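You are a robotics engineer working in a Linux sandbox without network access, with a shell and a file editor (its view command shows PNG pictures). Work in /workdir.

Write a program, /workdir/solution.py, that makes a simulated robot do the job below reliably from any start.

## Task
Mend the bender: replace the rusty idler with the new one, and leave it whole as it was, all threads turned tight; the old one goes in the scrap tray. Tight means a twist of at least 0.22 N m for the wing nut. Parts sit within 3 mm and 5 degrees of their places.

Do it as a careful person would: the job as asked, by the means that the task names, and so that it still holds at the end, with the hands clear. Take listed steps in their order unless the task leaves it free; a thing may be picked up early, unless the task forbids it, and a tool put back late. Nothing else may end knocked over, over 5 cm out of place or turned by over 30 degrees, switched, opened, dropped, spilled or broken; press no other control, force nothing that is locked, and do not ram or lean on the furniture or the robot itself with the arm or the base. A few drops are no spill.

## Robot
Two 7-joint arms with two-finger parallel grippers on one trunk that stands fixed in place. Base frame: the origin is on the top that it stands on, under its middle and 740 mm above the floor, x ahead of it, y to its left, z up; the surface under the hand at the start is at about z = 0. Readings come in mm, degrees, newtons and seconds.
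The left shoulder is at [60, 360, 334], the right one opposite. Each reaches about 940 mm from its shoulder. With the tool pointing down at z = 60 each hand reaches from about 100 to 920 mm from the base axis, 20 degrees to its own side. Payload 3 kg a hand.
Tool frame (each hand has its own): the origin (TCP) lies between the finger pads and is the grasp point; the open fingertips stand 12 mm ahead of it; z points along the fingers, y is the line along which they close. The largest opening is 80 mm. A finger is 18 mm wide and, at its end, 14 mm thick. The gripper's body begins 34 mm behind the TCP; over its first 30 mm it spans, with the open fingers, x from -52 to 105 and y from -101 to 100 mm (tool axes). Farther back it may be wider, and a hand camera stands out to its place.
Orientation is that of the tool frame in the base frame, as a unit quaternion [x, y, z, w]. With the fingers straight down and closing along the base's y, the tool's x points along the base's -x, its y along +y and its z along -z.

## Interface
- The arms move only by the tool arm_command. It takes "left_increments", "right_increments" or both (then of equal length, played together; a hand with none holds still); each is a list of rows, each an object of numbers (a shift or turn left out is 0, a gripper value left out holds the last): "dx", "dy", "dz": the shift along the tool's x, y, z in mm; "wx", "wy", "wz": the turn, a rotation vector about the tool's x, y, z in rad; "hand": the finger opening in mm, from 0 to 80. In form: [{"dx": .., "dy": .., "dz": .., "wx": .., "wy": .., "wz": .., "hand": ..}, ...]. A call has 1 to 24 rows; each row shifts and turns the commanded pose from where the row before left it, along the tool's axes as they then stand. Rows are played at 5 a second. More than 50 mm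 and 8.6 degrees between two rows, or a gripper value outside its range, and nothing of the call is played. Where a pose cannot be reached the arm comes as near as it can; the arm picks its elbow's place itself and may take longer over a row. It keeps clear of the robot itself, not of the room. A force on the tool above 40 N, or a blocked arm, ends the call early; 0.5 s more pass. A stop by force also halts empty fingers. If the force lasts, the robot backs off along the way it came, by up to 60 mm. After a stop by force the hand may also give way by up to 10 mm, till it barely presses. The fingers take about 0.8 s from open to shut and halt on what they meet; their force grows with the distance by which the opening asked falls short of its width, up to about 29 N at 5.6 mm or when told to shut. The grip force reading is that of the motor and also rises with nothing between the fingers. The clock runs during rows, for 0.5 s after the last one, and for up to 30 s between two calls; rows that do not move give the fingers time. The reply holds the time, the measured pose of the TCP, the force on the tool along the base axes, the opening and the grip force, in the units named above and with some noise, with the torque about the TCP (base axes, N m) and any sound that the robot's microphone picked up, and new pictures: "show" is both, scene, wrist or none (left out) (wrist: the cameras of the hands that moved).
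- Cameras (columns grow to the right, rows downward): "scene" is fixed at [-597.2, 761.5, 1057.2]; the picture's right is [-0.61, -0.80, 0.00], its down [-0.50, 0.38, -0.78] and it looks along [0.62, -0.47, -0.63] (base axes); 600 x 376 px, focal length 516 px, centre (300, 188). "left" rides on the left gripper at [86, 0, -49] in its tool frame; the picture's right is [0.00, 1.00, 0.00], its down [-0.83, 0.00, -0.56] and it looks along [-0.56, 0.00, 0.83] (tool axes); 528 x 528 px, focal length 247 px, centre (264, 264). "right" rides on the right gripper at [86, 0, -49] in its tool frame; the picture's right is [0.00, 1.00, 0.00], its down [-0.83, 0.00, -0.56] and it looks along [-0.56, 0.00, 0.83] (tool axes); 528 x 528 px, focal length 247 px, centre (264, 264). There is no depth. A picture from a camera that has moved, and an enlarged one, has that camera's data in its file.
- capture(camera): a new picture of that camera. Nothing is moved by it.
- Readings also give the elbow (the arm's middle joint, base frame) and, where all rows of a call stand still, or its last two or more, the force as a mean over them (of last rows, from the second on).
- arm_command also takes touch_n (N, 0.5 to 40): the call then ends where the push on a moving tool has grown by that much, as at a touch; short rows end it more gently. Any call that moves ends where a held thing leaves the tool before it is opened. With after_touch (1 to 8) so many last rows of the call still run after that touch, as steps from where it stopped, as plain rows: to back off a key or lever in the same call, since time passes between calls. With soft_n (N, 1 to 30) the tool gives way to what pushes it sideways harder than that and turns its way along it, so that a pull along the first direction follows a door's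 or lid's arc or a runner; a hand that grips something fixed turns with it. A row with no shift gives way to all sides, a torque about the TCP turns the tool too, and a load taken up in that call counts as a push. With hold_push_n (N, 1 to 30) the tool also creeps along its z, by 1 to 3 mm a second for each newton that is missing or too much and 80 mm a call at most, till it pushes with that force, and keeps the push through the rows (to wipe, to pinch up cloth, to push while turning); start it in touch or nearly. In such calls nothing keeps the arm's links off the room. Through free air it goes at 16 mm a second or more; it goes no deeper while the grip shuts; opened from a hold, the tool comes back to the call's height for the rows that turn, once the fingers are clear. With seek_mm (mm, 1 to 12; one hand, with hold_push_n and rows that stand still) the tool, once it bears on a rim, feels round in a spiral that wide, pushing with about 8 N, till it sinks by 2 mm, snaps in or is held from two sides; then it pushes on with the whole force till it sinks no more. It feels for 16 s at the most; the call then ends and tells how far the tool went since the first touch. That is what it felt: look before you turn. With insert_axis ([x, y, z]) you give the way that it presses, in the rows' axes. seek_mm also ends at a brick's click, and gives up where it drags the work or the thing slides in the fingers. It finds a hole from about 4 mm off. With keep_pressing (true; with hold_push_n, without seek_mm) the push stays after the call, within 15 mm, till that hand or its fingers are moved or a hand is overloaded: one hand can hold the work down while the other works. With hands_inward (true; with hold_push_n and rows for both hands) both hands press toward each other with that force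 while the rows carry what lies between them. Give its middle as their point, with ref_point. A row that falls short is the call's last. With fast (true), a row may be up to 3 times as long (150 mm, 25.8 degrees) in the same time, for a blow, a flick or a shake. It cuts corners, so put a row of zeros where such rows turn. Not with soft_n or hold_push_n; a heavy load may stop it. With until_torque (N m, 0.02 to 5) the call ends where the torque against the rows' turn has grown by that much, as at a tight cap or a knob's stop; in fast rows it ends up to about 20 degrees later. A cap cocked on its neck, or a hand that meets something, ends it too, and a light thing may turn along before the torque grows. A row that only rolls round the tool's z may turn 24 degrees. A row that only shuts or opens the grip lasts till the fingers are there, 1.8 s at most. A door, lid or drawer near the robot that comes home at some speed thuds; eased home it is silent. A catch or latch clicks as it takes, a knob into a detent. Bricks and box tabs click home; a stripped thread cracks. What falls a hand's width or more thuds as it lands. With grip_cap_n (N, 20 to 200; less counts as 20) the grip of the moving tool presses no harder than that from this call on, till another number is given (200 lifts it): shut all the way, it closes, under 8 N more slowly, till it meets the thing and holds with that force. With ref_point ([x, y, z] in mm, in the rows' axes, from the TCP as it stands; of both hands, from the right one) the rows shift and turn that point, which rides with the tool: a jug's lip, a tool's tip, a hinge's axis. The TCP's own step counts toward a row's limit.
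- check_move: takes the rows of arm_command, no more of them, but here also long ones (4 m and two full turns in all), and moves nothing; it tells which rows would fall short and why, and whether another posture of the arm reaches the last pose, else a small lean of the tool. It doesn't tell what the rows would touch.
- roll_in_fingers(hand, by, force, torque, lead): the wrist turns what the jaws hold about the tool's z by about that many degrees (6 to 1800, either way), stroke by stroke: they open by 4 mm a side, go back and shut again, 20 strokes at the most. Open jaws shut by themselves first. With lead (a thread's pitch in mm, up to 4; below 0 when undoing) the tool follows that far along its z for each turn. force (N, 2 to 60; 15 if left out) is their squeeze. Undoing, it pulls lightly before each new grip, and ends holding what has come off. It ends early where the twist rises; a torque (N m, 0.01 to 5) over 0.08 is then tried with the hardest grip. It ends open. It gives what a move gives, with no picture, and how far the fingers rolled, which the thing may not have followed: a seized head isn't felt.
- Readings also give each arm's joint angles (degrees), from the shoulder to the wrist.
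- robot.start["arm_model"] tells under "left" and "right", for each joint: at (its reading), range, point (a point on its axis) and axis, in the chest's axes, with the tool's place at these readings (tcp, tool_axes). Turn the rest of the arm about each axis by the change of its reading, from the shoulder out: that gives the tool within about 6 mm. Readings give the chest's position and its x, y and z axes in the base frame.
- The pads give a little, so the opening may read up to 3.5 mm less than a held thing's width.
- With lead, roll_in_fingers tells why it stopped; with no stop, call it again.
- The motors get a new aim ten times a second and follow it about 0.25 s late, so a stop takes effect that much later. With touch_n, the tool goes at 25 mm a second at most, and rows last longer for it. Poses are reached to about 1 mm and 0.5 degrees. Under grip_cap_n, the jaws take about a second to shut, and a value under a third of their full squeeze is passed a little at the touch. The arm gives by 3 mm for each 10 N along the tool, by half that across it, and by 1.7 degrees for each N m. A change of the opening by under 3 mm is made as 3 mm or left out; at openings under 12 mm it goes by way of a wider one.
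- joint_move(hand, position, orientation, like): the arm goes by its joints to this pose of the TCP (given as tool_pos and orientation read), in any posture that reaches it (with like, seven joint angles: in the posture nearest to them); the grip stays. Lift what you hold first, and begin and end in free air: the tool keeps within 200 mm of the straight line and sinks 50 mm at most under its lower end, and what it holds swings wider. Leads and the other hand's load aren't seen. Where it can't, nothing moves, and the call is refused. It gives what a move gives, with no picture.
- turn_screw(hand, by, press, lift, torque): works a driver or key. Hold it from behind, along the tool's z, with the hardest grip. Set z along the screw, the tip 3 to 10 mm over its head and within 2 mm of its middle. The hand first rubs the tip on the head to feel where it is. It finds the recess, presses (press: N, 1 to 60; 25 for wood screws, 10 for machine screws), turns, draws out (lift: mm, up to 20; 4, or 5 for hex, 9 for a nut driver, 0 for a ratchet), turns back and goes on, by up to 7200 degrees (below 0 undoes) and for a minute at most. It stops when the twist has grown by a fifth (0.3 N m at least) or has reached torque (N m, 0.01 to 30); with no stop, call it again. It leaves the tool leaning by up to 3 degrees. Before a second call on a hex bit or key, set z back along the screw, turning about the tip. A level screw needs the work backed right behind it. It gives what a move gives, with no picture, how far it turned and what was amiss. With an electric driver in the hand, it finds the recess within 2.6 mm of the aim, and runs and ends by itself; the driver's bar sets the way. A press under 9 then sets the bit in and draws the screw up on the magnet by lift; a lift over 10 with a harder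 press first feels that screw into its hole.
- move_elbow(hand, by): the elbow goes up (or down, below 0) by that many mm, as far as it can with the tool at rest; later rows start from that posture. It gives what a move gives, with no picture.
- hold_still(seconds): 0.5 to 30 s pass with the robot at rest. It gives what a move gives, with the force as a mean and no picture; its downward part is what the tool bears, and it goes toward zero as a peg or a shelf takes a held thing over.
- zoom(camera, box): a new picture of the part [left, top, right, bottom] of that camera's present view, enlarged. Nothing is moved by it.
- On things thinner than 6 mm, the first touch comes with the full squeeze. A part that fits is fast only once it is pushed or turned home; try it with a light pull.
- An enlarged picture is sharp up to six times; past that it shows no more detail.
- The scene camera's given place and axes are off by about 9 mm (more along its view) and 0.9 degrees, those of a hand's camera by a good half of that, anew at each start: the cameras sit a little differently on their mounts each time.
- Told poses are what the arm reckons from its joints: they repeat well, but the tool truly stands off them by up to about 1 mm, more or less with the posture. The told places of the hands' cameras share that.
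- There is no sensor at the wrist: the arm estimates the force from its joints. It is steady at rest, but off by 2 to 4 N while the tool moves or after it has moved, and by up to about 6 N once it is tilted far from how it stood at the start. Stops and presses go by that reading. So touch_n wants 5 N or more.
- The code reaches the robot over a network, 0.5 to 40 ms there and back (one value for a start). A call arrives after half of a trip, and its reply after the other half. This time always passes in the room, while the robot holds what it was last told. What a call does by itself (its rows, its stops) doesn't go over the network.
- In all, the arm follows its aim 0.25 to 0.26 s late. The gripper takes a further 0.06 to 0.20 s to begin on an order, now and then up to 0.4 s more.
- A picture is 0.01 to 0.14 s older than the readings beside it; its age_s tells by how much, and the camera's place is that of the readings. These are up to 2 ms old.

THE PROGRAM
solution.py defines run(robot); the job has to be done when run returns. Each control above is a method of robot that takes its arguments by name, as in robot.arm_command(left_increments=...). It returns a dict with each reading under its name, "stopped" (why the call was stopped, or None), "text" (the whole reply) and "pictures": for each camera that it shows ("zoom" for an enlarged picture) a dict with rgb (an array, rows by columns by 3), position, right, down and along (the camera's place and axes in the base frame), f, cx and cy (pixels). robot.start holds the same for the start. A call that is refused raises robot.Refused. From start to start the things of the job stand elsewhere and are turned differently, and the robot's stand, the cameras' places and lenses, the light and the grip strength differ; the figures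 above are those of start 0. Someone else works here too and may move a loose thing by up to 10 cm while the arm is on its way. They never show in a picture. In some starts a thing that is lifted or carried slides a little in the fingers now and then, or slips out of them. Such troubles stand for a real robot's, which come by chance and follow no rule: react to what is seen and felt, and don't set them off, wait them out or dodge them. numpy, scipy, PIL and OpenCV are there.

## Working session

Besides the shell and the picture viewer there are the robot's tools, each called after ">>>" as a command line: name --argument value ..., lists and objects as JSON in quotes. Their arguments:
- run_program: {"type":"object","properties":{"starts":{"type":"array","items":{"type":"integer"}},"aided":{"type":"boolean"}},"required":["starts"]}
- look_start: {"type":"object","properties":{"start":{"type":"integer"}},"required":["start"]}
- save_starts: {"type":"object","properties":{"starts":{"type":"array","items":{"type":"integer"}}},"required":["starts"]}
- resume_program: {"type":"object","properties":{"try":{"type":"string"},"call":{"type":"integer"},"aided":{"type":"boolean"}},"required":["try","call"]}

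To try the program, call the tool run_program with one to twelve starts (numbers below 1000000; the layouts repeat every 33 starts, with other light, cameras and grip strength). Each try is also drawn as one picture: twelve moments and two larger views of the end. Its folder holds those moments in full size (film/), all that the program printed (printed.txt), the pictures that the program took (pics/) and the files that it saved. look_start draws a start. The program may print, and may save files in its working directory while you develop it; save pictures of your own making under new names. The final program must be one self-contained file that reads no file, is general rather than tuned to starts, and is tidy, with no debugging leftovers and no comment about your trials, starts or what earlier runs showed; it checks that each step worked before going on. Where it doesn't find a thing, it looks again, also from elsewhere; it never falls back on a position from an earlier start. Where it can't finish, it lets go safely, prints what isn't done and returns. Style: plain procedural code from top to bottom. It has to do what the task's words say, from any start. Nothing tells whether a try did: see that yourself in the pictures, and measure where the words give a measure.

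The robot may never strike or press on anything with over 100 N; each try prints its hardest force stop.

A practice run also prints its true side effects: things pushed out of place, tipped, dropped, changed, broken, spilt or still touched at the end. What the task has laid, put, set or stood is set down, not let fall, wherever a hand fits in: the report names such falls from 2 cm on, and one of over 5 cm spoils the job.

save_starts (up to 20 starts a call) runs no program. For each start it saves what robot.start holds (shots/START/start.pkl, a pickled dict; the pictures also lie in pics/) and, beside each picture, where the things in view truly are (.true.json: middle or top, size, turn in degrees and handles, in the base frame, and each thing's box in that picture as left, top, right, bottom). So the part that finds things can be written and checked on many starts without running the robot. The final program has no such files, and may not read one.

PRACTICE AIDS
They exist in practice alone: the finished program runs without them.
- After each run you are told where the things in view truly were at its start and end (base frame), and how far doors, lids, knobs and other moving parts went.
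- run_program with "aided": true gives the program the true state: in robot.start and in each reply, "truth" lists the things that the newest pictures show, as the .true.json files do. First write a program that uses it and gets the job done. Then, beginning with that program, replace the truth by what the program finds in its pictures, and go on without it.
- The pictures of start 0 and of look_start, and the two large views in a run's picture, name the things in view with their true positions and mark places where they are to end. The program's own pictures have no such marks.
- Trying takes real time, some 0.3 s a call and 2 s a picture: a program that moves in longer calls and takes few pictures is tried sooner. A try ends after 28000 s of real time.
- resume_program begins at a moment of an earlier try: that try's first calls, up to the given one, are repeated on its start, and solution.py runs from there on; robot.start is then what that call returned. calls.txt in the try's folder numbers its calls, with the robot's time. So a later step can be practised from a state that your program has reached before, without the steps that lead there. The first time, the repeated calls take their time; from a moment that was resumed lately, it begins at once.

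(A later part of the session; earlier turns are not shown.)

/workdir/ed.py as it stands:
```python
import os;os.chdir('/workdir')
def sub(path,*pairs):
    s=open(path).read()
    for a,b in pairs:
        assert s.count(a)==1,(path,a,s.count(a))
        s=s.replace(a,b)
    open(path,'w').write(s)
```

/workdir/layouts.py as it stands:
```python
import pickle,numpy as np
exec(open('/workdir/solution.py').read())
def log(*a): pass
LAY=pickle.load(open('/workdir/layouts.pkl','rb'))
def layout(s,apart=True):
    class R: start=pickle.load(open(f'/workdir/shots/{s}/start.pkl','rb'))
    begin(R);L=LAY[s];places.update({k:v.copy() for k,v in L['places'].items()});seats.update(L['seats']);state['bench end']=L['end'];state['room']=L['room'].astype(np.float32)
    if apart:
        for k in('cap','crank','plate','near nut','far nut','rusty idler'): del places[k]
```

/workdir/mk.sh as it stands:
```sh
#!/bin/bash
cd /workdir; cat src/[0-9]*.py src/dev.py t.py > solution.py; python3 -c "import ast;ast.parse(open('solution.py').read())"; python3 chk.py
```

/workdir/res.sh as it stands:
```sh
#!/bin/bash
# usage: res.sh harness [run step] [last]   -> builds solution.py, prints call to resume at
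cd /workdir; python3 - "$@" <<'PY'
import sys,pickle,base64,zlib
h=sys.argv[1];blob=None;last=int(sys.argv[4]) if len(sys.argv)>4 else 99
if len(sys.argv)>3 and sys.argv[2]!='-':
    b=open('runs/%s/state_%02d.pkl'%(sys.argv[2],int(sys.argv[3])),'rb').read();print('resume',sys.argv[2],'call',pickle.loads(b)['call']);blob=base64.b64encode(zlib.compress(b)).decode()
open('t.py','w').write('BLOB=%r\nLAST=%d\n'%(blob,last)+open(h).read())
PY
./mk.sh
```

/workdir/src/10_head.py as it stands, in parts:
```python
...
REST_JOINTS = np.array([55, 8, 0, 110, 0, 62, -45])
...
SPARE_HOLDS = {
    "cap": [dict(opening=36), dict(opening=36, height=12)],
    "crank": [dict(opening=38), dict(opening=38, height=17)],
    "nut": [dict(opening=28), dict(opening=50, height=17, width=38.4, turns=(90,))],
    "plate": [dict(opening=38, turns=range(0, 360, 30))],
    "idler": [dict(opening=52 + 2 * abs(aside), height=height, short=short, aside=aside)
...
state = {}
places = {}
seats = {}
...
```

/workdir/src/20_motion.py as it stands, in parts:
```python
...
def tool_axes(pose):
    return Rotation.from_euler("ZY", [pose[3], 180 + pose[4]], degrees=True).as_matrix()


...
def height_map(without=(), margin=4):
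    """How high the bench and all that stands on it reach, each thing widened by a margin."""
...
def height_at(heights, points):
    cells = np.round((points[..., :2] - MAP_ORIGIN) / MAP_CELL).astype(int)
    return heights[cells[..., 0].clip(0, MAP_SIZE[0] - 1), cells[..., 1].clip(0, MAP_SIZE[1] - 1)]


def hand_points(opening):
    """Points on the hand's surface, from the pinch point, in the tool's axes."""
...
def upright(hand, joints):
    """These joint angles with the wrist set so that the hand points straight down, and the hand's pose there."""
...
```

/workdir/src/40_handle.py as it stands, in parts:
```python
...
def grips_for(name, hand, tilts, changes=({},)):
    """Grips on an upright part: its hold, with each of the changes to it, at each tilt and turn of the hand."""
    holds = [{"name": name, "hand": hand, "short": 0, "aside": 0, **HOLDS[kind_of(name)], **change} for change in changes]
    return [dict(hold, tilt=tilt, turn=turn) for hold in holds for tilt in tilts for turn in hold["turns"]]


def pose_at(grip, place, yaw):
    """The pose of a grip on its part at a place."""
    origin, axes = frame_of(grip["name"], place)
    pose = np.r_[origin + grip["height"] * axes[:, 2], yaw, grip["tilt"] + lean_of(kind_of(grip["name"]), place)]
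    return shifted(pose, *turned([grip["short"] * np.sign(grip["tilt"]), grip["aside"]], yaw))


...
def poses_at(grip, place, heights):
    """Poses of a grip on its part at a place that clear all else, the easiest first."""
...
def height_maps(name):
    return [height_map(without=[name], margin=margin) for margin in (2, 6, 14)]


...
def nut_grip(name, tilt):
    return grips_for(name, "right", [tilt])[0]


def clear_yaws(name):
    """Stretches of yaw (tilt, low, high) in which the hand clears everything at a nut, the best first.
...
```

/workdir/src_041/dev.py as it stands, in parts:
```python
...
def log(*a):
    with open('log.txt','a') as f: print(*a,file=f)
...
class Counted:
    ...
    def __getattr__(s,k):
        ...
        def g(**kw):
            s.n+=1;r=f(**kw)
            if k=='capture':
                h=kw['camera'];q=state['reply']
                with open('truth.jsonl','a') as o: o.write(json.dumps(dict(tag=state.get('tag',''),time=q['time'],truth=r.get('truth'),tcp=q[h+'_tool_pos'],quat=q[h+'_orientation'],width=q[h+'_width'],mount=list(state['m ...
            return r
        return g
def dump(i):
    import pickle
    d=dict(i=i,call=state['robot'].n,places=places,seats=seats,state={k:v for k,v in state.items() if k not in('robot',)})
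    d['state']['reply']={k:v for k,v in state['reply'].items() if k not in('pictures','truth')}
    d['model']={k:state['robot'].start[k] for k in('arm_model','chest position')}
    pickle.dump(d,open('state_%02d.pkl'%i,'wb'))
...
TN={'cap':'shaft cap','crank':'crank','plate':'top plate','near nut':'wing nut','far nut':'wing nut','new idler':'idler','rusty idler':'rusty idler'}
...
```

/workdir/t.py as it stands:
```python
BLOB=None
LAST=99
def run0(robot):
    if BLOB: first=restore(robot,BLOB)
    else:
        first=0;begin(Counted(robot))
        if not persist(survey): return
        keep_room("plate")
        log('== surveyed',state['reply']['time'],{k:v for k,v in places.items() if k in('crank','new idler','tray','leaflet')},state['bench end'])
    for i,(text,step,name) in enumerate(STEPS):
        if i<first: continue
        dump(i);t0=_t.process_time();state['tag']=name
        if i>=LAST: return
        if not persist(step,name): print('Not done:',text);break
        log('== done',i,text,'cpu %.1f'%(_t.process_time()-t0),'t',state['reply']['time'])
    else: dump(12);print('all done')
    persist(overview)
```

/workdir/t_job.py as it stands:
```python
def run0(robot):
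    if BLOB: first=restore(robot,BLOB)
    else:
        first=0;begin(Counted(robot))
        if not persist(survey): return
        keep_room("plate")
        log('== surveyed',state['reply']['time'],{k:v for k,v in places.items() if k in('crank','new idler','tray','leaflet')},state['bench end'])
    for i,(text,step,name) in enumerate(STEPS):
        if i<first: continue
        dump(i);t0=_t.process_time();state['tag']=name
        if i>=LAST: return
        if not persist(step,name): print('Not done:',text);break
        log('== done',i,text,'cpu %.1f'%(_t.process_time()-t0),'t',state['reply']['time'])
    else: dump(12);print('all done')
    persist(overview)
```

```bash
cd /workdir && tail -n 3 src/dev.py | cut -c1-100; echo; head -3 t_job.py; python3 - <<'E'
from ed import sub
sub('src/dev.py',
('''            s.n+=1;r=f(**kw)
''','''            s.n+=1;held=state.get('held');r=None
            if k=='arm_command' and held and DROP and state['tag'] in DROPS and not kw.get('hold_push_n') and state['drops'].get((state['tag'],state['step']),0)<2:
                key=held['hand']+'_increments';rows=kw[key]
                hit=[i for i in range(len(rows)) if RNG.random()<DROP*(0.3 if abs(rows[i].get('dx',0))+abs(rows[i].get('dy',0))+abs(rows[i].get('dz',0))<5 else 1)]
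                if hit and 'hand' not in rows[0]:
                    i=hit[0];rows=rows[:i+2];rows[i]=dict(rows[i],hand=held['width']+9);f(**dict(kw,**{key:rows}));s.n+=1
                    r=f(**{key:[{'hand':0}]});r['stopped']='dropped for practice';k2=(state['tag'],state['step']);state['drops'][k2]=state['drops'].get(k2,0)+1
                    log('DROP',held['name'],r[held['hand']+'_tool_pos'])
            if r is None: r=f(**kw)
            if k=='capture' and r.get('truth'): TRUTH[:]=r['truth']
'''),
("def dump(i):",'''TRUTH=[];RNG=np.random.default_rng()
def true_of(name): return [([round(v) for v in t['centre']],round(t['yaw']),[round(v) for v in t['foot_top_z']]) for t in TRUTH if t['name']==TN[name]]
def dump(i):'''))
t=open('t_job.py').read().replace("state['tag']=name","state['tag']=name;state['step']=i;state.setdefault('drops',{})")
open('src/dev.py','a').write(t)
open('t_job.py','w').write('DROP=0;DROPS=()\n')
open('t_drop.py','w').write("DROP=0.02;DROPS=('cap','crank','plate','near nut','far nut','rusty idler','new idler')\n")
E
./res.sh t_job.py - && cat > /tmp/a.py <<'E'
exec(open('layouts.py').read())
import time
for s in(0,2,17):
    layout(s,False)
    for n in('near nut','far nut'): print(s,n,[np.round(x) for x in clear_yaws(n)])
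print(upright('left',[63,12,-109,118,0,66,0])[1],upright('left',[-21,-12,-25,118,0,66,0])[1],upright('right',REST_JOINTS+37*np.array([-1,0,1,0,0,0,0])))
for s in(9,15):
    layout(s);name='new idler';hs=height_maps(name);t=time.time()
    for hand in('right','left'):
        out=[]
        for g in grips_for(name,hand,range(-35,61,5),[{},*SPARE_HOLDS['idler']]):
            p=poses_at(g,places[name],hs)
            if p: out.append((g['tilt'],g['height'],g['short'],g['aside'],[round(q[3]) for q in p]))
        print(s,hand,out[:12],len(out),round(time.time()-t))
E
python3 /tmp/a.py
```

```text
    try: run0(robot)
    except Exception as e:
        import traceback;log(traceback.format_exc());print('CRASH',repr(e)[:100])

def run0(robot):
    if BLOB: first=restore(robot,BLOB)
    else:
0 near nut [array([  0., 195., 265.]), array([ 16.,  23., 103.])]
0 far nut []
2 near nut [array([  0.,  14., 146.]), array([  0., 194., 258.]), array([ 16.,  22., 138.]), array([ 16., 186., 258.]), array([ 32., -68., -18.])]
2 far nut [array([  0.,  62., 166.]), array([ 16.,  82., 166.])]
17 near nut [array([ 16.,  23., 139.])]
17 far nut [array([  0.,  33., 165.]), array([ 16.,  25., 173.]), array([ 32.,  17., 181.])]
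[455.9 718.4 355.2  51.4   0. ] [394.1 733.5 410.8  44.    0. ] ([18.0, 8.0, 37.0, 110.0, -5.361575650264963, 63.696942016843465, -45.0], array([409.5, 110.4, 327.2, 102.1,   0. ]))
9 right [(30, 15, 7, 14, [-19]), (30, 20, 7, 14, [-19]), (30, 24, 7, 14, [-19])] 3 6
9 left [] 0 9
15 right [] 0 6
15 left [] 0 9
```

```bash
cd /workdir && cat > /tmp/a.py <<'E'
exec(open('layouts.py').read())
for s in(0,1,3,5,7,8):
    layout(s,False)
    for k in('cap','crank','near nut'): del places[k]
    print(s,places['bender'],[np.round(x) for x in clear_yaws('far nut')])
layout(0,False)
for k in('cap','crank','near nut'): del places[k]
name='far nut';h=height_map(without=[name],margin=2);pts=hand_points(52)
for yaw in range(-104,-14,6):
    pose=pose_at(nut_grip(name,32),seats[name],yaw);sp=pose[:3]+pts@tool_axes(pose).T;g=sp[:,2]-height_at(h,sp);i=g.argmin();print(yaw,round(g[i]),pts[i],sp[i])
E
python3 /tmp/a.py
```

```text
0 [120.4 150.5   0.   -0.1   0. ] [array([ 32., -95., -27.])]
1 [118.6 150.9   0.    0.1   0. ] [array([ 32., -95., -31.])]
3 [120.6 150.4   0.   -0.2   0. ] [array([ 32., -95., -27.])]
5 [119.5 150.6   0.    0.    0. ] [array([ 32., -95., -29.])]
7 [120.2 150.9   0.   -0.    0. ] [array([ 32., -95., -29.])]
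8 [120.2 150.2   0.   -0.1   0. ] [array([ 32., -95., -27.])]
-104 -72 [  9. -40.   5.] [ 84.3 262.1  65.5]
-98 -72 [  9. -40.   5.] [ 82.4 258.2  65.5]
-92 3 [-9. 26.  5.] [146.4 236.6  56. ]
-86 3 [-9. 26.  5.] [146.9 239.3  56. ]
-80 3 [-9. 26.  5.] [147.1 242.1  56. ]
-74 3 [-9. 26.  5.] [147.  244.8  56. ]
-68 3 [-9. 26.  5.] [146.6 247.6  56. ]
-62 3 [-9. 26.  5.] [145.9 250.3  56. ]
-56 3 [-9. 26.  5.] [145.  252.9  56. ]
-50 3 [-9. 26.  5.] [143.7 255.3  56. ]
-44 3 [-9. 26.  5.] [142.3 257.7  56. ]
-38 3 [ -9. -40.   5.] [ 99.9 207.9  56. ]
-32 3 [ -9. -40.   5.] [103.7 205.9  56. ]
-26 -72 [ 9. 40.  5.] [128.9 282.9  65.5]
-20 -72 [ 9. 40.  5.] [124.6 283.6  65.5]
```

```bash
cd /workdir && ./res.sh t_drop.py -
```

```text
(no output)
```

>>> run_program --starts '[99,101,102,107,108,110,111,115,116,118,119,129]' --aided true

```text
start 99: the program ran to its end; ended at 1668 s after 1478 calls; force stops 0; side effects: none; picture: runs/042_start99/film.png
truly, at the start (base frame, mm): idler middle [106.0, 192.0, 31.0], turned -90.0 degrees; idler middle [232.0, 94.0, 15.0], turned -100.0 degrees; top plate middle [122.0, 150.0, 57.0], turned -90.0 degrees; crank middle [175.0, 150.0, 100.0], turned 0.0 degrees; wing nut middle [120.0, 242.0, 65.0], turned -90.0 degrees; wing nut middle [120.0, 58.0, 65.0], turned -90.0 degrees; shaft cap middle [137.0, 150.0, 102.0], turned -90.0 degrees; rusty idler middle [106.0, 108.0, 31.0], turned -90.0 degrees; scrap tray top [160.0, -170.0, 4.0], turned -90.0 degrees; leaflet middle [429.0, 367.0, 133.0], turned -84.0 degrees; rolled hoop middle [460.0, -310.0, 10.0], turned -90.0 degrees; rolled hoop middle [440.0, -150.0, 10.0], turned -90.0 degrees
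truly, at the end (base frame, mm): idler middle [106.0, 192.0, 31.0], turned -90.0 degrees; idler middle [232.0, 94.0, 15.0], turned -100.0 degrees; drive roller middle [136.0, 150.0, 59.0], turned -91.0 degrees; top plate middle [213.0, 47.0, 30.0], turned -52.0 degrees; crank middle [300.0, 103.0, 30.0], turned 91.0 degrees; wing nut middle [152.0, -30.0, 12.0], turned -25.0 degrees; wing nut middle [329.0, -136.0, 12.0], turned -81.0 degrees; shaft cap middle [269.0, -90.0, 10.0], turned -164.0 degrees; rusty idler middle [106.0, 108.0, 31.0], turned -91.0 degrees; scrap tray top [160.0, -170.0, 4.0], turned -90.0 degrees; leaflet middle [429.0, 367.0, 133.0], turned -84.0 degrees
the near nut slipped out of the fingers
the near nut slipped out of the fingers
the plate slipped out of the fingers
the plate is not where it was
the plate is not where it was
the plate is not where it was
the plate is not where it was
the plate is not to be seen
the plate is not to be seen
the plate is not to be seen
the plate is not to be seen
the plate is not to be seen
Not done: take off the top plate

start 101: the program ran to its end; ended at 237 s after 143 calls; force stops 0; side effects: none; picture: runs/042_start101/film.png
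truly, at the start (base frame, mm): idler middle [156.0, 142.0, 31.0], turned -90.0 degrees; idler middle [218.0, 300.0, 15.0], turned -11.0 degrees; top plate middle [172.0, 100.0, 57.0], turned -90.0 degrees; crank middle [225.0, 100.0, 100.0], turned 0.0 degrees; wing nut middle [170.0, 192.0, 65.0], turned -90.0 degrees; wing nut middle [170.0, 8.0, 65.0], turned -90.0 degrees; shaft cap middle [187.0, 100.0, 102.0], turned -90.0 degrees; rusty idler middle [156.0, 58.0, 31.0], turned -90.0 degrees; scrap tray top [210.0, -220.0, 4.0], turned -90.0 degrees; leaflet middle [389.0, 169.0, 133.0], turned -90.0 degrees; rolled hoop middle [490.0, -200.0, 10.0], turned -90.0 degrees; rolled hoop middle [510.0, -360.0, 10.0], turned -90.0 degrees
truly, at the end (base frame, mm): idler middle [156.0, 142.0, 31.0], turned -90.0 degrees; idler middle [218.0, 300.0, 15.0], turned -11.0 degrees; drive roller middle [186.0, 100.0, 59.0], turned -90.0 degrees; top plate middle [171.0, 100.0, 57.0], turned -90.0 degrees; crank middle [225.0, 99.0, 100.0], turned 0.0 degrees; wing nut middle [170.0, 192.0, 65.0], turned -90.0 degrees; wing nut middle [170.0, 8.0, 65.0], turned -90.0 degrees; shaft cap middle [279.0, -10.0, 10.0], turned 112.0 degrees; rusty idler middle [156.0, 58.0, 31.0], turned -90.0 degrees; scrap tray top [210.0, -220.0, 4.0], turned -90.0 degrees; leaflet middle [389.0, 169.0, 133.0], turned -90.0 degrees
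the cap slipped out of the fingers
the cap slipped out of the fingers
no grip reaches the fallen cap
no grip reaches the fallen cap
no grip reaches the fallen cap
no grip reaches the fallen cap
no grip reaches the fallen cap
no grip reaches the fallen cap
no grip reaches the fallen cap
no grip reaches the fallen cap
Not done: take off the cap

start 102: the program ran to its end; ended at 519 s after 379 calls; force stops 0; side effects: none; picture: runs/042_start102/film.png
truly, at the start (base frame, mm): idler middle [106.0, 192.0, 31.0], turned -90.0 degrees; idler middle [206.0, 415.0, 15.0], turned 90.0 degrees; top plate middle [122.0, 150.0, 57.0], turned -90.0 degrees; crank middle [175.0, 150.0, 100.0], turned 0.0 degrees; wing nut middle [120.0, 242.0, 65.0], turned -90.0 degrees; wing nut middle [120.0, 58.0, 65.0], turned -90.0 degrees; shaft cap middle [137.0, 150.0, 102.0], turned -90.0 degrees; rusty idler middle [106.0, 108.0, 31.0], turned -90.0 degrees; scrap tray top [160.0, -170.0, 4.0], turned -90.0 degrees; rolled hoop middle [460.0, -310.0, 10.0], turned -90.0 degrees; rolled hoop middle [440.0, -150.0, 10.0], turned -90.0 degrees; leaflet middle [422.0, 374.0, 133.0], turned -88.0 degrees; scrap tray middle [160.0, -170.0, 15.0], turned -90.0 degrees
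truly, at the end (base frame, mm): idler middle [106.0, 192.0, 31.0], turned -90.0 degrees; idler middle [206.0, 415.0, 15.0], turned 90.0 degrees; drive roller middle [136.0, 150.0, 59.0], turned -90.0 degrees; top plate middle [122.0, 150.0, 57.0], turned -90.0 degrees; crank middle [176.0, 150.0, 100.0], turned 0.0 degrees; wing nut middle [120.0, 242.0, 65.0], turned -90.0 degrees; wing nut middle [120.0, 58.0, 65.0], turned -90.0 degrees; shaft cap middle [365.0, -72.0, 12.0], turned 17.0 degrees; rusty idler middle [106.0, 108.0, 31.0], turned -90.0 degrees; scrap tray top [160.0, -170.0, 4.0], turned -90.0 degrees; leaflet middle [422.0, 374.0, 133.0], turned -88.0 degrees
the cap slipped out of the fingers
the right hand did not get through: stopped in row 2 (right hand): the arm was blocked (forearm on something outside); the commanded pose is now the measured one
the fingers met something on the way down
the fingers met something on the way down
the cap is not where it was
the cap is not where it was
the cap is not where it was
the cap is not where it was
the fingers did not close on the cap
the cap is not where it was
Not done: take off the cap

start 107: the program ran to its end; ended at 839 s after 512 calls; force stops 0; side effects: none; picture: runs/042_start107/film.png
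truly, at the start (base frame, mm): idler middle [106.0, 192.0, 31.0], turned -90.0 degrees; idler middle [17.0, 150.0, 15.0], turned -119.0 degrees; top plate middle [122.0, 150.0, 57.0], turned -90.0 degrees; crank middle [175.0, 150.0, 100.0], turned 0.0 degrees; wing nut middle [120.0, 242.0, 65.0], turned -90.0 degrees; wing nut middle [120.0, 58.0, 65.0], turned -90.0 degrees; shaft cap middle [137.0, 150.0, 102.0], turned -90.0 degrees; scrap tray top [160.0, -170.0, 4.0], turned -90.0 degrees; leaflet middle [400.0, 269.0, 133.0], turned -106.0 degrees; rolled hoop middle [460.0, -310.0, 10.0], turned -90.0 degrees; rolled hoop middle [440.0, -150.0, 10.0], turned -90.0 degrees
truly, at the end (base frame, mm): idler middle [106.0, 192.0, 31.0], turned -90.0 degrees; idler middle [17.0, 150.0, 15.0], turned -119.0 degrees; drive roller middle [136.0, 150.0, 59.0], turned -90.0 degrees; top plate middle [122.0, 150.0, 57.0], turned -90.0 degrees; crank middle [359.0, -182.0, 30.0], turned 91.0 degrees; wing nut middle [266.0, 74.0, 8.0], turned -8.0 degrees; wing nut middle [240.0, 32.0, 12.0], turned -71.0 degrees; shaft cap middle [211.0, -15.0, 10.0], turned -50.0 degrees; scrap tray top [160.0, -170.0, 4.0], turned -90.0 degrees; leaflet middle [401.0, 269.0, 133.0], turned -106.0 degrees
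the crank does not come free
the far nut slipped out of the fingers
no grip reaches the fallen far nut
no grip reaches the fallen far nut
no grip reaches the fallen far nut
no grip reaches the fallen far nut
no grip reaches the fallen far nut
no grip reaches the fallen far nut
no grip reaches the fallen far nut
no grip reaches the fallen far nut
no grip reaches the fallen far nut
Not done: undo the far wing nut

start 108: the program ran to its end; ended at 1522 s after 1068 calls; force stops 0; side effects: rr worn was dropped, not set down; picture: runs/042_start108/film.png
truly, at the start (base frame, mm): idler middle [106.0, 192.0, 31.0], turned -90.0 degrees; idler middle [188.0, 414.0, 15.0], turned 78.0 degrees; top plate middle [122.0, 150.0, 57.0], turned -90.0 degrees; crank middle [175.0, 150.0, 100.0], turned 0.0 degrees; wing nut middle [120.0, 242.0, 65.0], turned -90.0 degrees; wing nut middle [120.0, 58.0, 65.0], turned -90.0 degrees; shaft cap middle [137.0, 150.0, 102.0], turned -90.0 degrees; rusty idler middle [106.0, 108.0, 31.0], turned -90.0 degrees; scrap tray top [160.0, -170.0, 4.0], turned -90.0 degrees; rolled hoop middle [460.0, -310.0, 10.0], turned -90.0 degrees; rolled hoop middle [440.0, -150.0, 10.0], turned -90.0 degrees; scrap tray middle [160.0, -170.0, 15.0], turned -90.0 degrees; leaflet middle [403.0, 225.0, 133.0], turned -77.0 degrees
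truly, at the end (base frame, mm): idler middle [106.0, 192.0, 31.0], turned -90.0 degrees; idler middle [188.0, 414.0, 15.0], turned 78.0 degrees; drive roller middle [136.0, 150.0, 59.0], turned -89.0 degrees; top plate middle [286.0, -88.0, 10.0], turned -91.0 degrees; crank middle [352.0, -224.0, 30.0], turned 100.0 degrees; wing nut middle [286.0, 59.0, 12.0], turned 170.0 degrees; wing nut middle [179.0, -30.0, 12.0], turned 145.0 degrees; shaft cap middle [248.0, 11.0, 10.0], turned -127.0 degrees; rusty idler middle [231.0, 41.0, 20.0], turned -74.0 degrees; scrap tray top [160.0, -170.0, 4.0], turned -90.0 degrees; leaflet middle [403.0, 225.0, 133.0], turned -77.0 degrees
the crank slipped out of the fingers
the far nut slipped out of the fingers
the far nut slipped out of the fingers
the plate slipped out of the fingers
the rusty idler slipped out of the fingers
the fingers met something on the way down
the fingers met something on the way down
the fingers met something on the way down
the fingers met something on the way down
the fingers met something on the way down
the fingers met something on the way down
the fingers met something on the way down
the fingers met something on the way down
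the fingers met something on the way down
Not done: put the rusty idler in the scrap tray

start 110: the program ran to its end; ended at 895 s after 623 calls; force stops 0; side effects: none; picture: runs/042_start110/film.png
truly, at the start (base frame, mm): idler middle [181.0, 350.0, 15.0], turned -37.0 degrees; top plate middle [172.0, 100.0, 57.0], turned -90.0 degrees; crank middle [225.0, 100.0, 100.0], turned 0.0 degrees; wing nut middle [170.0, 192.0, 65.0], turned -90.0 degrees; wing nut middle [170.0, 8.0, 65.0], turned -90.0 degrees; shaft cap middle [187.0, 100.0, 102.0], turned -90.0 degrees; rusty idler middle [156.0, 58.0, 31.0], turned -90.0 degrees; leaflet middle [445.0, 361.0, 133.0], turned -88.0 degrees; rolled hoop middle [510.0, -360.0, 10.0], turned -90.0 degrees; rolled hoop middle [490.0, -200.0, 10.0], turned -90.0 degrees
truly, at the end (base frame, mm): idler middle [156.0, 142.0, 31.0], turned -90.0 degrees; idler middle [180.0, 349.0, 15.0], turned -37.0 degrees; drive roller middle [186.0, 100.0, 59.0], turned -90.0 degrees; top plate middle [331.0, -45.0, 10.0], turned -89.0 degrees; crank middle [480.0, -90.0, 30.0], turned -1.0 degrees; wing nut middle [240.0, -76.0, 12.0], turned -66.0 degrees; wing nut middle [420.0, 1.0, 12.0], turned -93.0 degrees; shaft cap middle [360.0, -195.0, 10.0], turned -133.0 degrees; rusty idler middle [211.0, -218.0, 19.0], turned 56.0 degrees; scrap tray top [210.0, -220.0, 4.0], turned -90.0 degrees; leaflet middle [445.0, 361.0, 133.0], turned -88.0 degrees
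the cap slipped out of the fingers
the crank slipped out of the fingers
the new idler slipped out of the fingers
no grip reaches the fallen new idler
no grip reaches the fallen new idler
no grip reaches the fallen new idler
no grip reaches the fallen new idler
no grip reaches the fallen new idler
no grip reaches the fallen new idler
no grip reaches the fallen new idler
no grip reaches the fallen new idler
no grip reaches the fallen new idler
Not done: fit the new idler

start 111: the program ran to its end; ended at 236 s after 210 calls; force stops 0; side effects: none; picture: runs/042_start111/film.png
truly, at the start (base frame, mm): idler middle [106.0, 192.0, 31.0], turned -90.0 degrees; idler middle [29.0, 167.0, 15.0], turned 19.0 degrees; top plate middle [122.0, 150.0, 57.0], turned -90.0 degrees; crank middle [175.0, 150.0, 100.0], turned 0.0 degrees; wing nut middle [120.0, 242.0, 65.0], turned -90.0 degrees; wing nut middle [120.0, 58.0, 65.0], turned -90.0 degrees; shaft cap middle [137.0, 150.0, 102.0], turned -90.0 degrees; rusty idler middle [106.0, 108.0, 31.0], turned -90.0 degrees; scrap tray top [160.0, -170.0, 4.0], turned -90.0 degrees; leaflet middle [332.0, 469.0, 133.0], turned -109.0 degrees; rolled hoop middle [460.0, -310.0, 10.0], turned -90.0 degrees; rolled hoop middle [440.0, -150.0, 10.0], turned -90.0 degrees
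truly, at the end (base frame, mm): idler middle [106.0, 192.0, 31.0], turned -90.0 degrees; idler middle [29.0, 167.0, 15.0], turned 19.0 degrees; drive roller middle [136.0, 150.0, 59.0], turned -91.0 degrees; top plate middle [122.0, 150.0, 57.0], turned -90.0 degrees; crank middle [385.0, 260.0, 12.0], turned -70.0 degrees; wing nut middle [120.0, 242.0, 65.0], turned -90.0 degrees; wing nut middle [120.0, 58.0, 65.0], turned -90.0 degrees; shaft cap middle [361.0, -74.0, 10.0], turned 177.0 degrees; rusty idler middle [106.0, 108.0, 31.0], turned -90.0 degrees; scrap tray top [160.0, -170.0, 4.0], turned -90.0 degrees; leaflet middle [332.0, 469.0, 133.0], turned -109.0 degrees
the crank slipped out of the fingers
no grip reaches the fallen crank
no grip reaches the fallen crank
no grip reaches the fallen crank
no grip reaches the fallen crank
no grip reaches the fallen crank
no grip reaches the fallen crank
no grip reaches the fallen crank
no grip reaches the fallen crank
no grip reaches the fallen crank
Not done: take off the crank

start 115: the program ran to its end; ended at 2460 s after 2540 calls; force stops 0; side effects: none; picture: runs/042_start115/film.png
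truly, at the start (base frame, mm): idler middle [106.0, 192.0, 31.0], turned -90.0 degrees; top plate middle [122.0, 150.0, 57.0], turned -90.0 degrees; crank middle [175.0, 150.0, 100.0], turned 0.0 degrees; wing nut middle [120.0, 242.0, 65.0], turned -90.0 degrees; wing nut middle [120.0, 58.0, 65.0], turned -90.0 degrees; shaft cap middle [137.0, 150.0, 102.0], turned -90.0 degrees; rusty idler middle [106.0, 108.0, 31.0], turned -90.0 degrees; scrap tray top [160.0, -170.0, 4.0], turned -90.0 degrees; rolled hoop middle [460.0, -310.0, 10.0], turned -90.0 degrees; rolled hoop middle [440.0, -150.0, 10.0], turned -90.0 degrees; leaflet middle [385.0, 409.0, 133.0], turned -85.0 degrees; scrap tray middle [160.0, -170.0, 15.0], turned -90.0 degrees
truly, at the end (base frame, mm): idler middle [106.0, 192.0, 31.0], turned -90.0 degrees; idler middle [105.0, 511.0, 15.0], turned -58.0 degrees; drive roller middle [136.0, 150.0, 59.0], turned -90.0 degrees; top plate middle [286.0, -1.0, 10.0], turned -90.0 degrees; crank middle [405.0, 61.0, 30.0], turned 0.0 degrees; wing nut middle [180.0, -14.0, 12.0], turned 116.0 degrees; wing nut middle [331.0, -148.0, 12.0], turned 98.0 degrees; shaft cap middle [360.0, -75.0, 10.0], turned 177.0 degrees; rusty idler middle [162.0, -129.0, 19.0], turned 127.0 degrees; scrap tray top [160.0, -170.0, 4.0], turned -90.0 degrees; leaflet middle [385.0, 409.0, 133.0], turned -85.0 degrees
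the new idler is not to be seen
the new idler is not to be seen
the new idler is not to be seen
the new idler is not to be seen
the new idler is not to be seen
the right hand did not get through: stopped in row 3 (left hand): the arm was blocked (arm near the other arm); the commanded pose is now the measured one
the new idler is not to be seen
the crank slipped out of the fingers
the crank is not where it was
the fingers did not close on the crank
the fingers did not close on the crank
the crank is not where it was
the crank does not come free
the far nut slipped out of the fingers
the rusty idler slipped out of the fingers
no grip reaches the new idler
no grip reaches the fallen new idler
no grip reaches the fallen new idler
no grip reaches the fallen new idler
no grip reaches the fallen new idler
no grip reaches the fallen new idler
no grip reaches the fallen new idler
no grip reaches the fallen new idler
no grip reaches the fallen new idler
no grip reaches the fallen new idler
Not done: fit the new idler

start 116: the program ran to its end; ended at 2017 s after 1624 calls; force stops 0; side effects: none; picture: runs/042_start116/film.png
truly, at the start (base frame, mm): idler middle [156.0, 42.0, 31.0], turned -90.0 degrees; idler middle [102.0, 223.0, 15.0], turned -9.0 degrees; top plate middle [172.0, 0.0, 57.0], turned -90.0 degrees; crank middle [225.0, 0.0, 100.0], turned 0.0 degrees; wing nut middle [170.0, 92.0, 65.0], turned -90.0 degrees; wing nut middle [170.0, -92.0, 65.0], turned -90.0 degrees; shaft cap middle [187.0, 0.0, 102.0], turned -90.0 degrees; rusty idler middle [156.0, -42.0, 31.0], turned -90.0 degrees; rolled hoop middle [490.0, -300.0, 10.0], turned -90.0 degrees; rolled hoop middle [510.0, -460.0, 10.0], turned -90.0 degrees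; leaflet middle [458.0, 242.0, 133.0], turned -105.0 degrees
truly, at the end (base frame, mm): 
the cap slipped out of the fingers
the near nut slipped out of the fingers
the far nut slipped out of the fingers
the far nut slipped out of the fingers
the new idler slipped out of the fingers
the new idler slipped out of the fingers
something lies under the new idler
something lies under the new idler
the plate slipped out of the fingers
the plate is not where it was
the plate is not where it was
the fingers met something on the way down
the plate is not where it was
the plate is not to be seen
the plate is not to be seen
the plate is not to be seen
the plate is not to be seen
the plate is not to be seen
Not done: fit the top plate

start 118: the program ran to its end; ended at 1684 s after 1266 calls; force stops 2, the hardest at 40 N; side effects: none; picture: runs/042_start118/film.png
truly, at the start (base frame, mm): idler middle [106.0, 192.0, 31.0], turned -90.0 degrees; idler middle [267.0, 105.0, 15.0], turned 111.0 degrees; top plate middle [122.0, 150.0, 57.0], turned -90.0 degrees; crank middle [175.0, 150.0, 100.0], turned 0.0 degrees; wing nut middle [120.0, 242.0, 65.0], turned -90.0 degrees; wing nut middle [120.0, 58.0, 65.0], turned -90.0 degrees; shaft cap middle [137.0, 150.0, 102.0], turned -90.0 degrees; rusty idler middle [106.0, 108.0, 31.0], turned -90.0 degrees; scrap tray top [160.0, -170.0, 4.0], turned -90.0 degrees; rolled hoop middle [460.0, -310.0, 10.0], turned -90.0 degrees; rolled hoop middle [440.0, -150.0, 10.0], turned -90.0 degrees; leaflet middle [434.0, 252.0, 133.0], turned -89.0 degrees; scrap tray middle [160.0, -170.0, 15.0], turned -90.0 degrees
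truly, at the end (base frame, mm): idler middle [106.0, 192.0, 31.0], turned -90.0 degrees; idler middle [106.0, 108.0, 31.0], turned -102.0 degrees; drive roller middle [136.0, 150.0, 59.0], turned -90.0 degrees; top plate middle [283.0, -81.0, 10.0], turned -90.0 degrees; crank middle [361.0, -213.0, 30.0], turned 88.0 degrees; wing nut middle [377.0, -45.0, 12.0], turned -180.0 degrees; wing nut middle [150.0, -30.0, 12.0], turned 145.0 degrees; shaft cap middle [211.0, -16.0, 10.0], turned -75.0 degrees; rusty idler middle [161.0, -132.0, 19.0], turned -16.0 degrees; scrap tray top [160.0, -170.0, 4.0], turned -90.0 degrees; leaflet middle [434.0, 252.0, 133.0], turned -89.0 degrees
the far nut slipped out of the fingers
the rusty idler slipped out of the fingers
something lies under the rusty idler
something lies under the rusty idler
something lies under the rusty idler
the right hand did not get through: out of reach
something lies under the rusty idler
the new idler slipped out of the fingers
the new idler slipped out of the fingers
the plate slipped out of the fingers
the fingers met something on the way down
the fingers met something on the way down
the fingers met something on the way down
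the fingers met something on the way down
the fingers did not close on the plate
the fingers did not close on the plate
the fingers did not close on the plate
the fingers did not close on the plate
the fingers did not close on the plate
Not done: fit the top plate

start 119: the program ran to its end; ended at 1381 s after 814 calls; force stops 1, the hardest at 40 N; side effects: none; picture: runs/042_start119/film.png
truly, at the start (base frame, mm): idler middle [156.0, 42.0, 31.0], turned -90.0 degrees; idler middle [76.0, 181.0, 15.0], turned -148.0 degrees; top plate middle [172.0, 0.0, 57.0], turned -90.0 degrees; crank middle [225.0, 0.0, 100.0], turned 0.0 degrees; wing nut middle [170.0, 92.0, 65.0], turned -90.0 degrees; wing nut middle [170.0, -92.0, 65.0], turned -90.0 degrees; shaft cap middle [187.0, 0.0, 102.0], turned -90.0 degrees; rusty idler middle [156.0, -42.0, 31.0], turned -90.0 degrees; rolled hoop middle [490.0, -300.0, 10.0], turned -90.0 degrees; rolled hoop middle [510.0, -460.0, 10.0], turned -90.0 degrees; leaflet middle [425.0, 280.0, 133.0], turned -111.0 degrees
truly, at the end (base frame, mm): idler middle [156.0, 42.0, 31.0], turned -90.0 degrees; idler middle [156.0, -42.0, 31.0], turned -179.0 degrees; drive roller middle [187.0, 0.0, 59.0], turned -90.0 degrees; top plate middle [172.0, 0.0, 57.0], turned -90.0 degrees; crank middle [226.0, 0.0, 100.0], turned 0.0 degrees; wing nut middle [170.0, 92.0, 65.0], turned 21.0 degrees; wing nut middle [170.0, -92.0, 65.0], turned -43.0 degrees; shaft cap middle [188.0, 0.0, 102.0], turned -126.0 degrees; leaflet middle [425.0, 280.0, 133.0], turned -111.0 degrees
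the cap slipped out of the fingers
the near nut slipped out of the fingers
the near nut slipped out of the fingers
all done

start 129: the program ran to its end; ended at 638 s after 352 calls; force stops 0; side effects: none; picture: runs/042_start129/film.png
truly, at the start (base frame, mm): idler middle [156.0, 142.0, 31.0], turned -90.0 degrees; idler middle [71.0, 230.0, 15.0], turned 171.0 degrees; top plate middle [171.0, 100.0, 57.0], turned -90.0 degrees; crank middle [225.0, 100.0, 100.0], turned 0.0 degrees; wing nut middle [170.0, 192.0, 65.0], turned -90.0 degrees; wing nut middle [170.0, 8.0, 65.0], turned -90.0 degrees; shaft cap middle [187.0, 100.0, 102.0], turned -90.0 degrees; rusty idler middle [156.0, 58.0, 31.0], turned -90.0 degrees; scrap tray top [210.0, -220.0, 4.0], turned -90.0 degrees; leaflet middle [448.0, 388.0, 133.0], turned -73.0 degrees; rolled hoop middle [490.0, -200.0, 10.0], turned -90.0 degrees; rolled hoop middle [510.0, -360.0, 10.0], turned -90.0 degrees; scrap tray middle [210.0, -220.0, 15.0], turned -90.0 degrees
truly, at the end (base frame, mm): idler middle [156.0, 142.0, 31.0], turned -90.0 degrees; idler middle [71.0, 230.0, 15.0], turned 171.0 degrees; drive roller middle [186.0, 100.0, 59.0], turned -90.0 degrees; top plate middle [171.0, 100.0, 57.0], turned -90.0 degrees; crank middle [494.0, -75.0, 30.0], turned 0.0 degrees; wing nut middle [279.0, 143.0, 8.0], turned 156.0 degrees; wing nut middle [420.0, 45.0, 12.0], turned -93.0 degrees; shaft cap middle [345.0, -166.0, 10.0], turned -130.0 degrees; rusty idler middle [156.0, 58.0, 31.0], turned -90.0 degrees; scrap tray top [210.0, -220.0, 4.0], turned -90.0 degrees; leaflet middle [448.0, 388.0, 133.0], turned -73.0 degrees
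the far nut slipped out of the fingers
no grip reaches the fallen far nut
no grip reaches the fallen far nut
no grip reaches the fallen far nut
no grip reaches the fallen far nut
no grip reaches the fallen far nut
no grip reaches the fallen far nut
no grip reaches the fallen far nut
no grip reaches the fallen far nut
no grip reaches the fallen far nut
Not done: undo the far wing nut
```

```bash
cd /workdir && ls && wc -l src/*.py
```

```text
chk.py
dev.py
ed.py
ikx.py
last.sh
lay.py
layouts.pkl
layouts.py
lib0.py
mk.sh
mklay.py
mont.py
off.py
offl.py
pdata.py
pics
ptest.py
res.sh
runs
shots
show.sh
solution.py
src
src_041
start0
sumlog.sh
t.py
t_aid.py
t_drop.py
t_fetch.py
t_job.py
t_x.py
  110 src/10_head.py
  323 src/20_motion.py
  189 src/30_see.py
  187 src/35_find.py
  494 src/40_handle.py
  207 src/50_run.py
   70 src/dev.py
 1580 total
```

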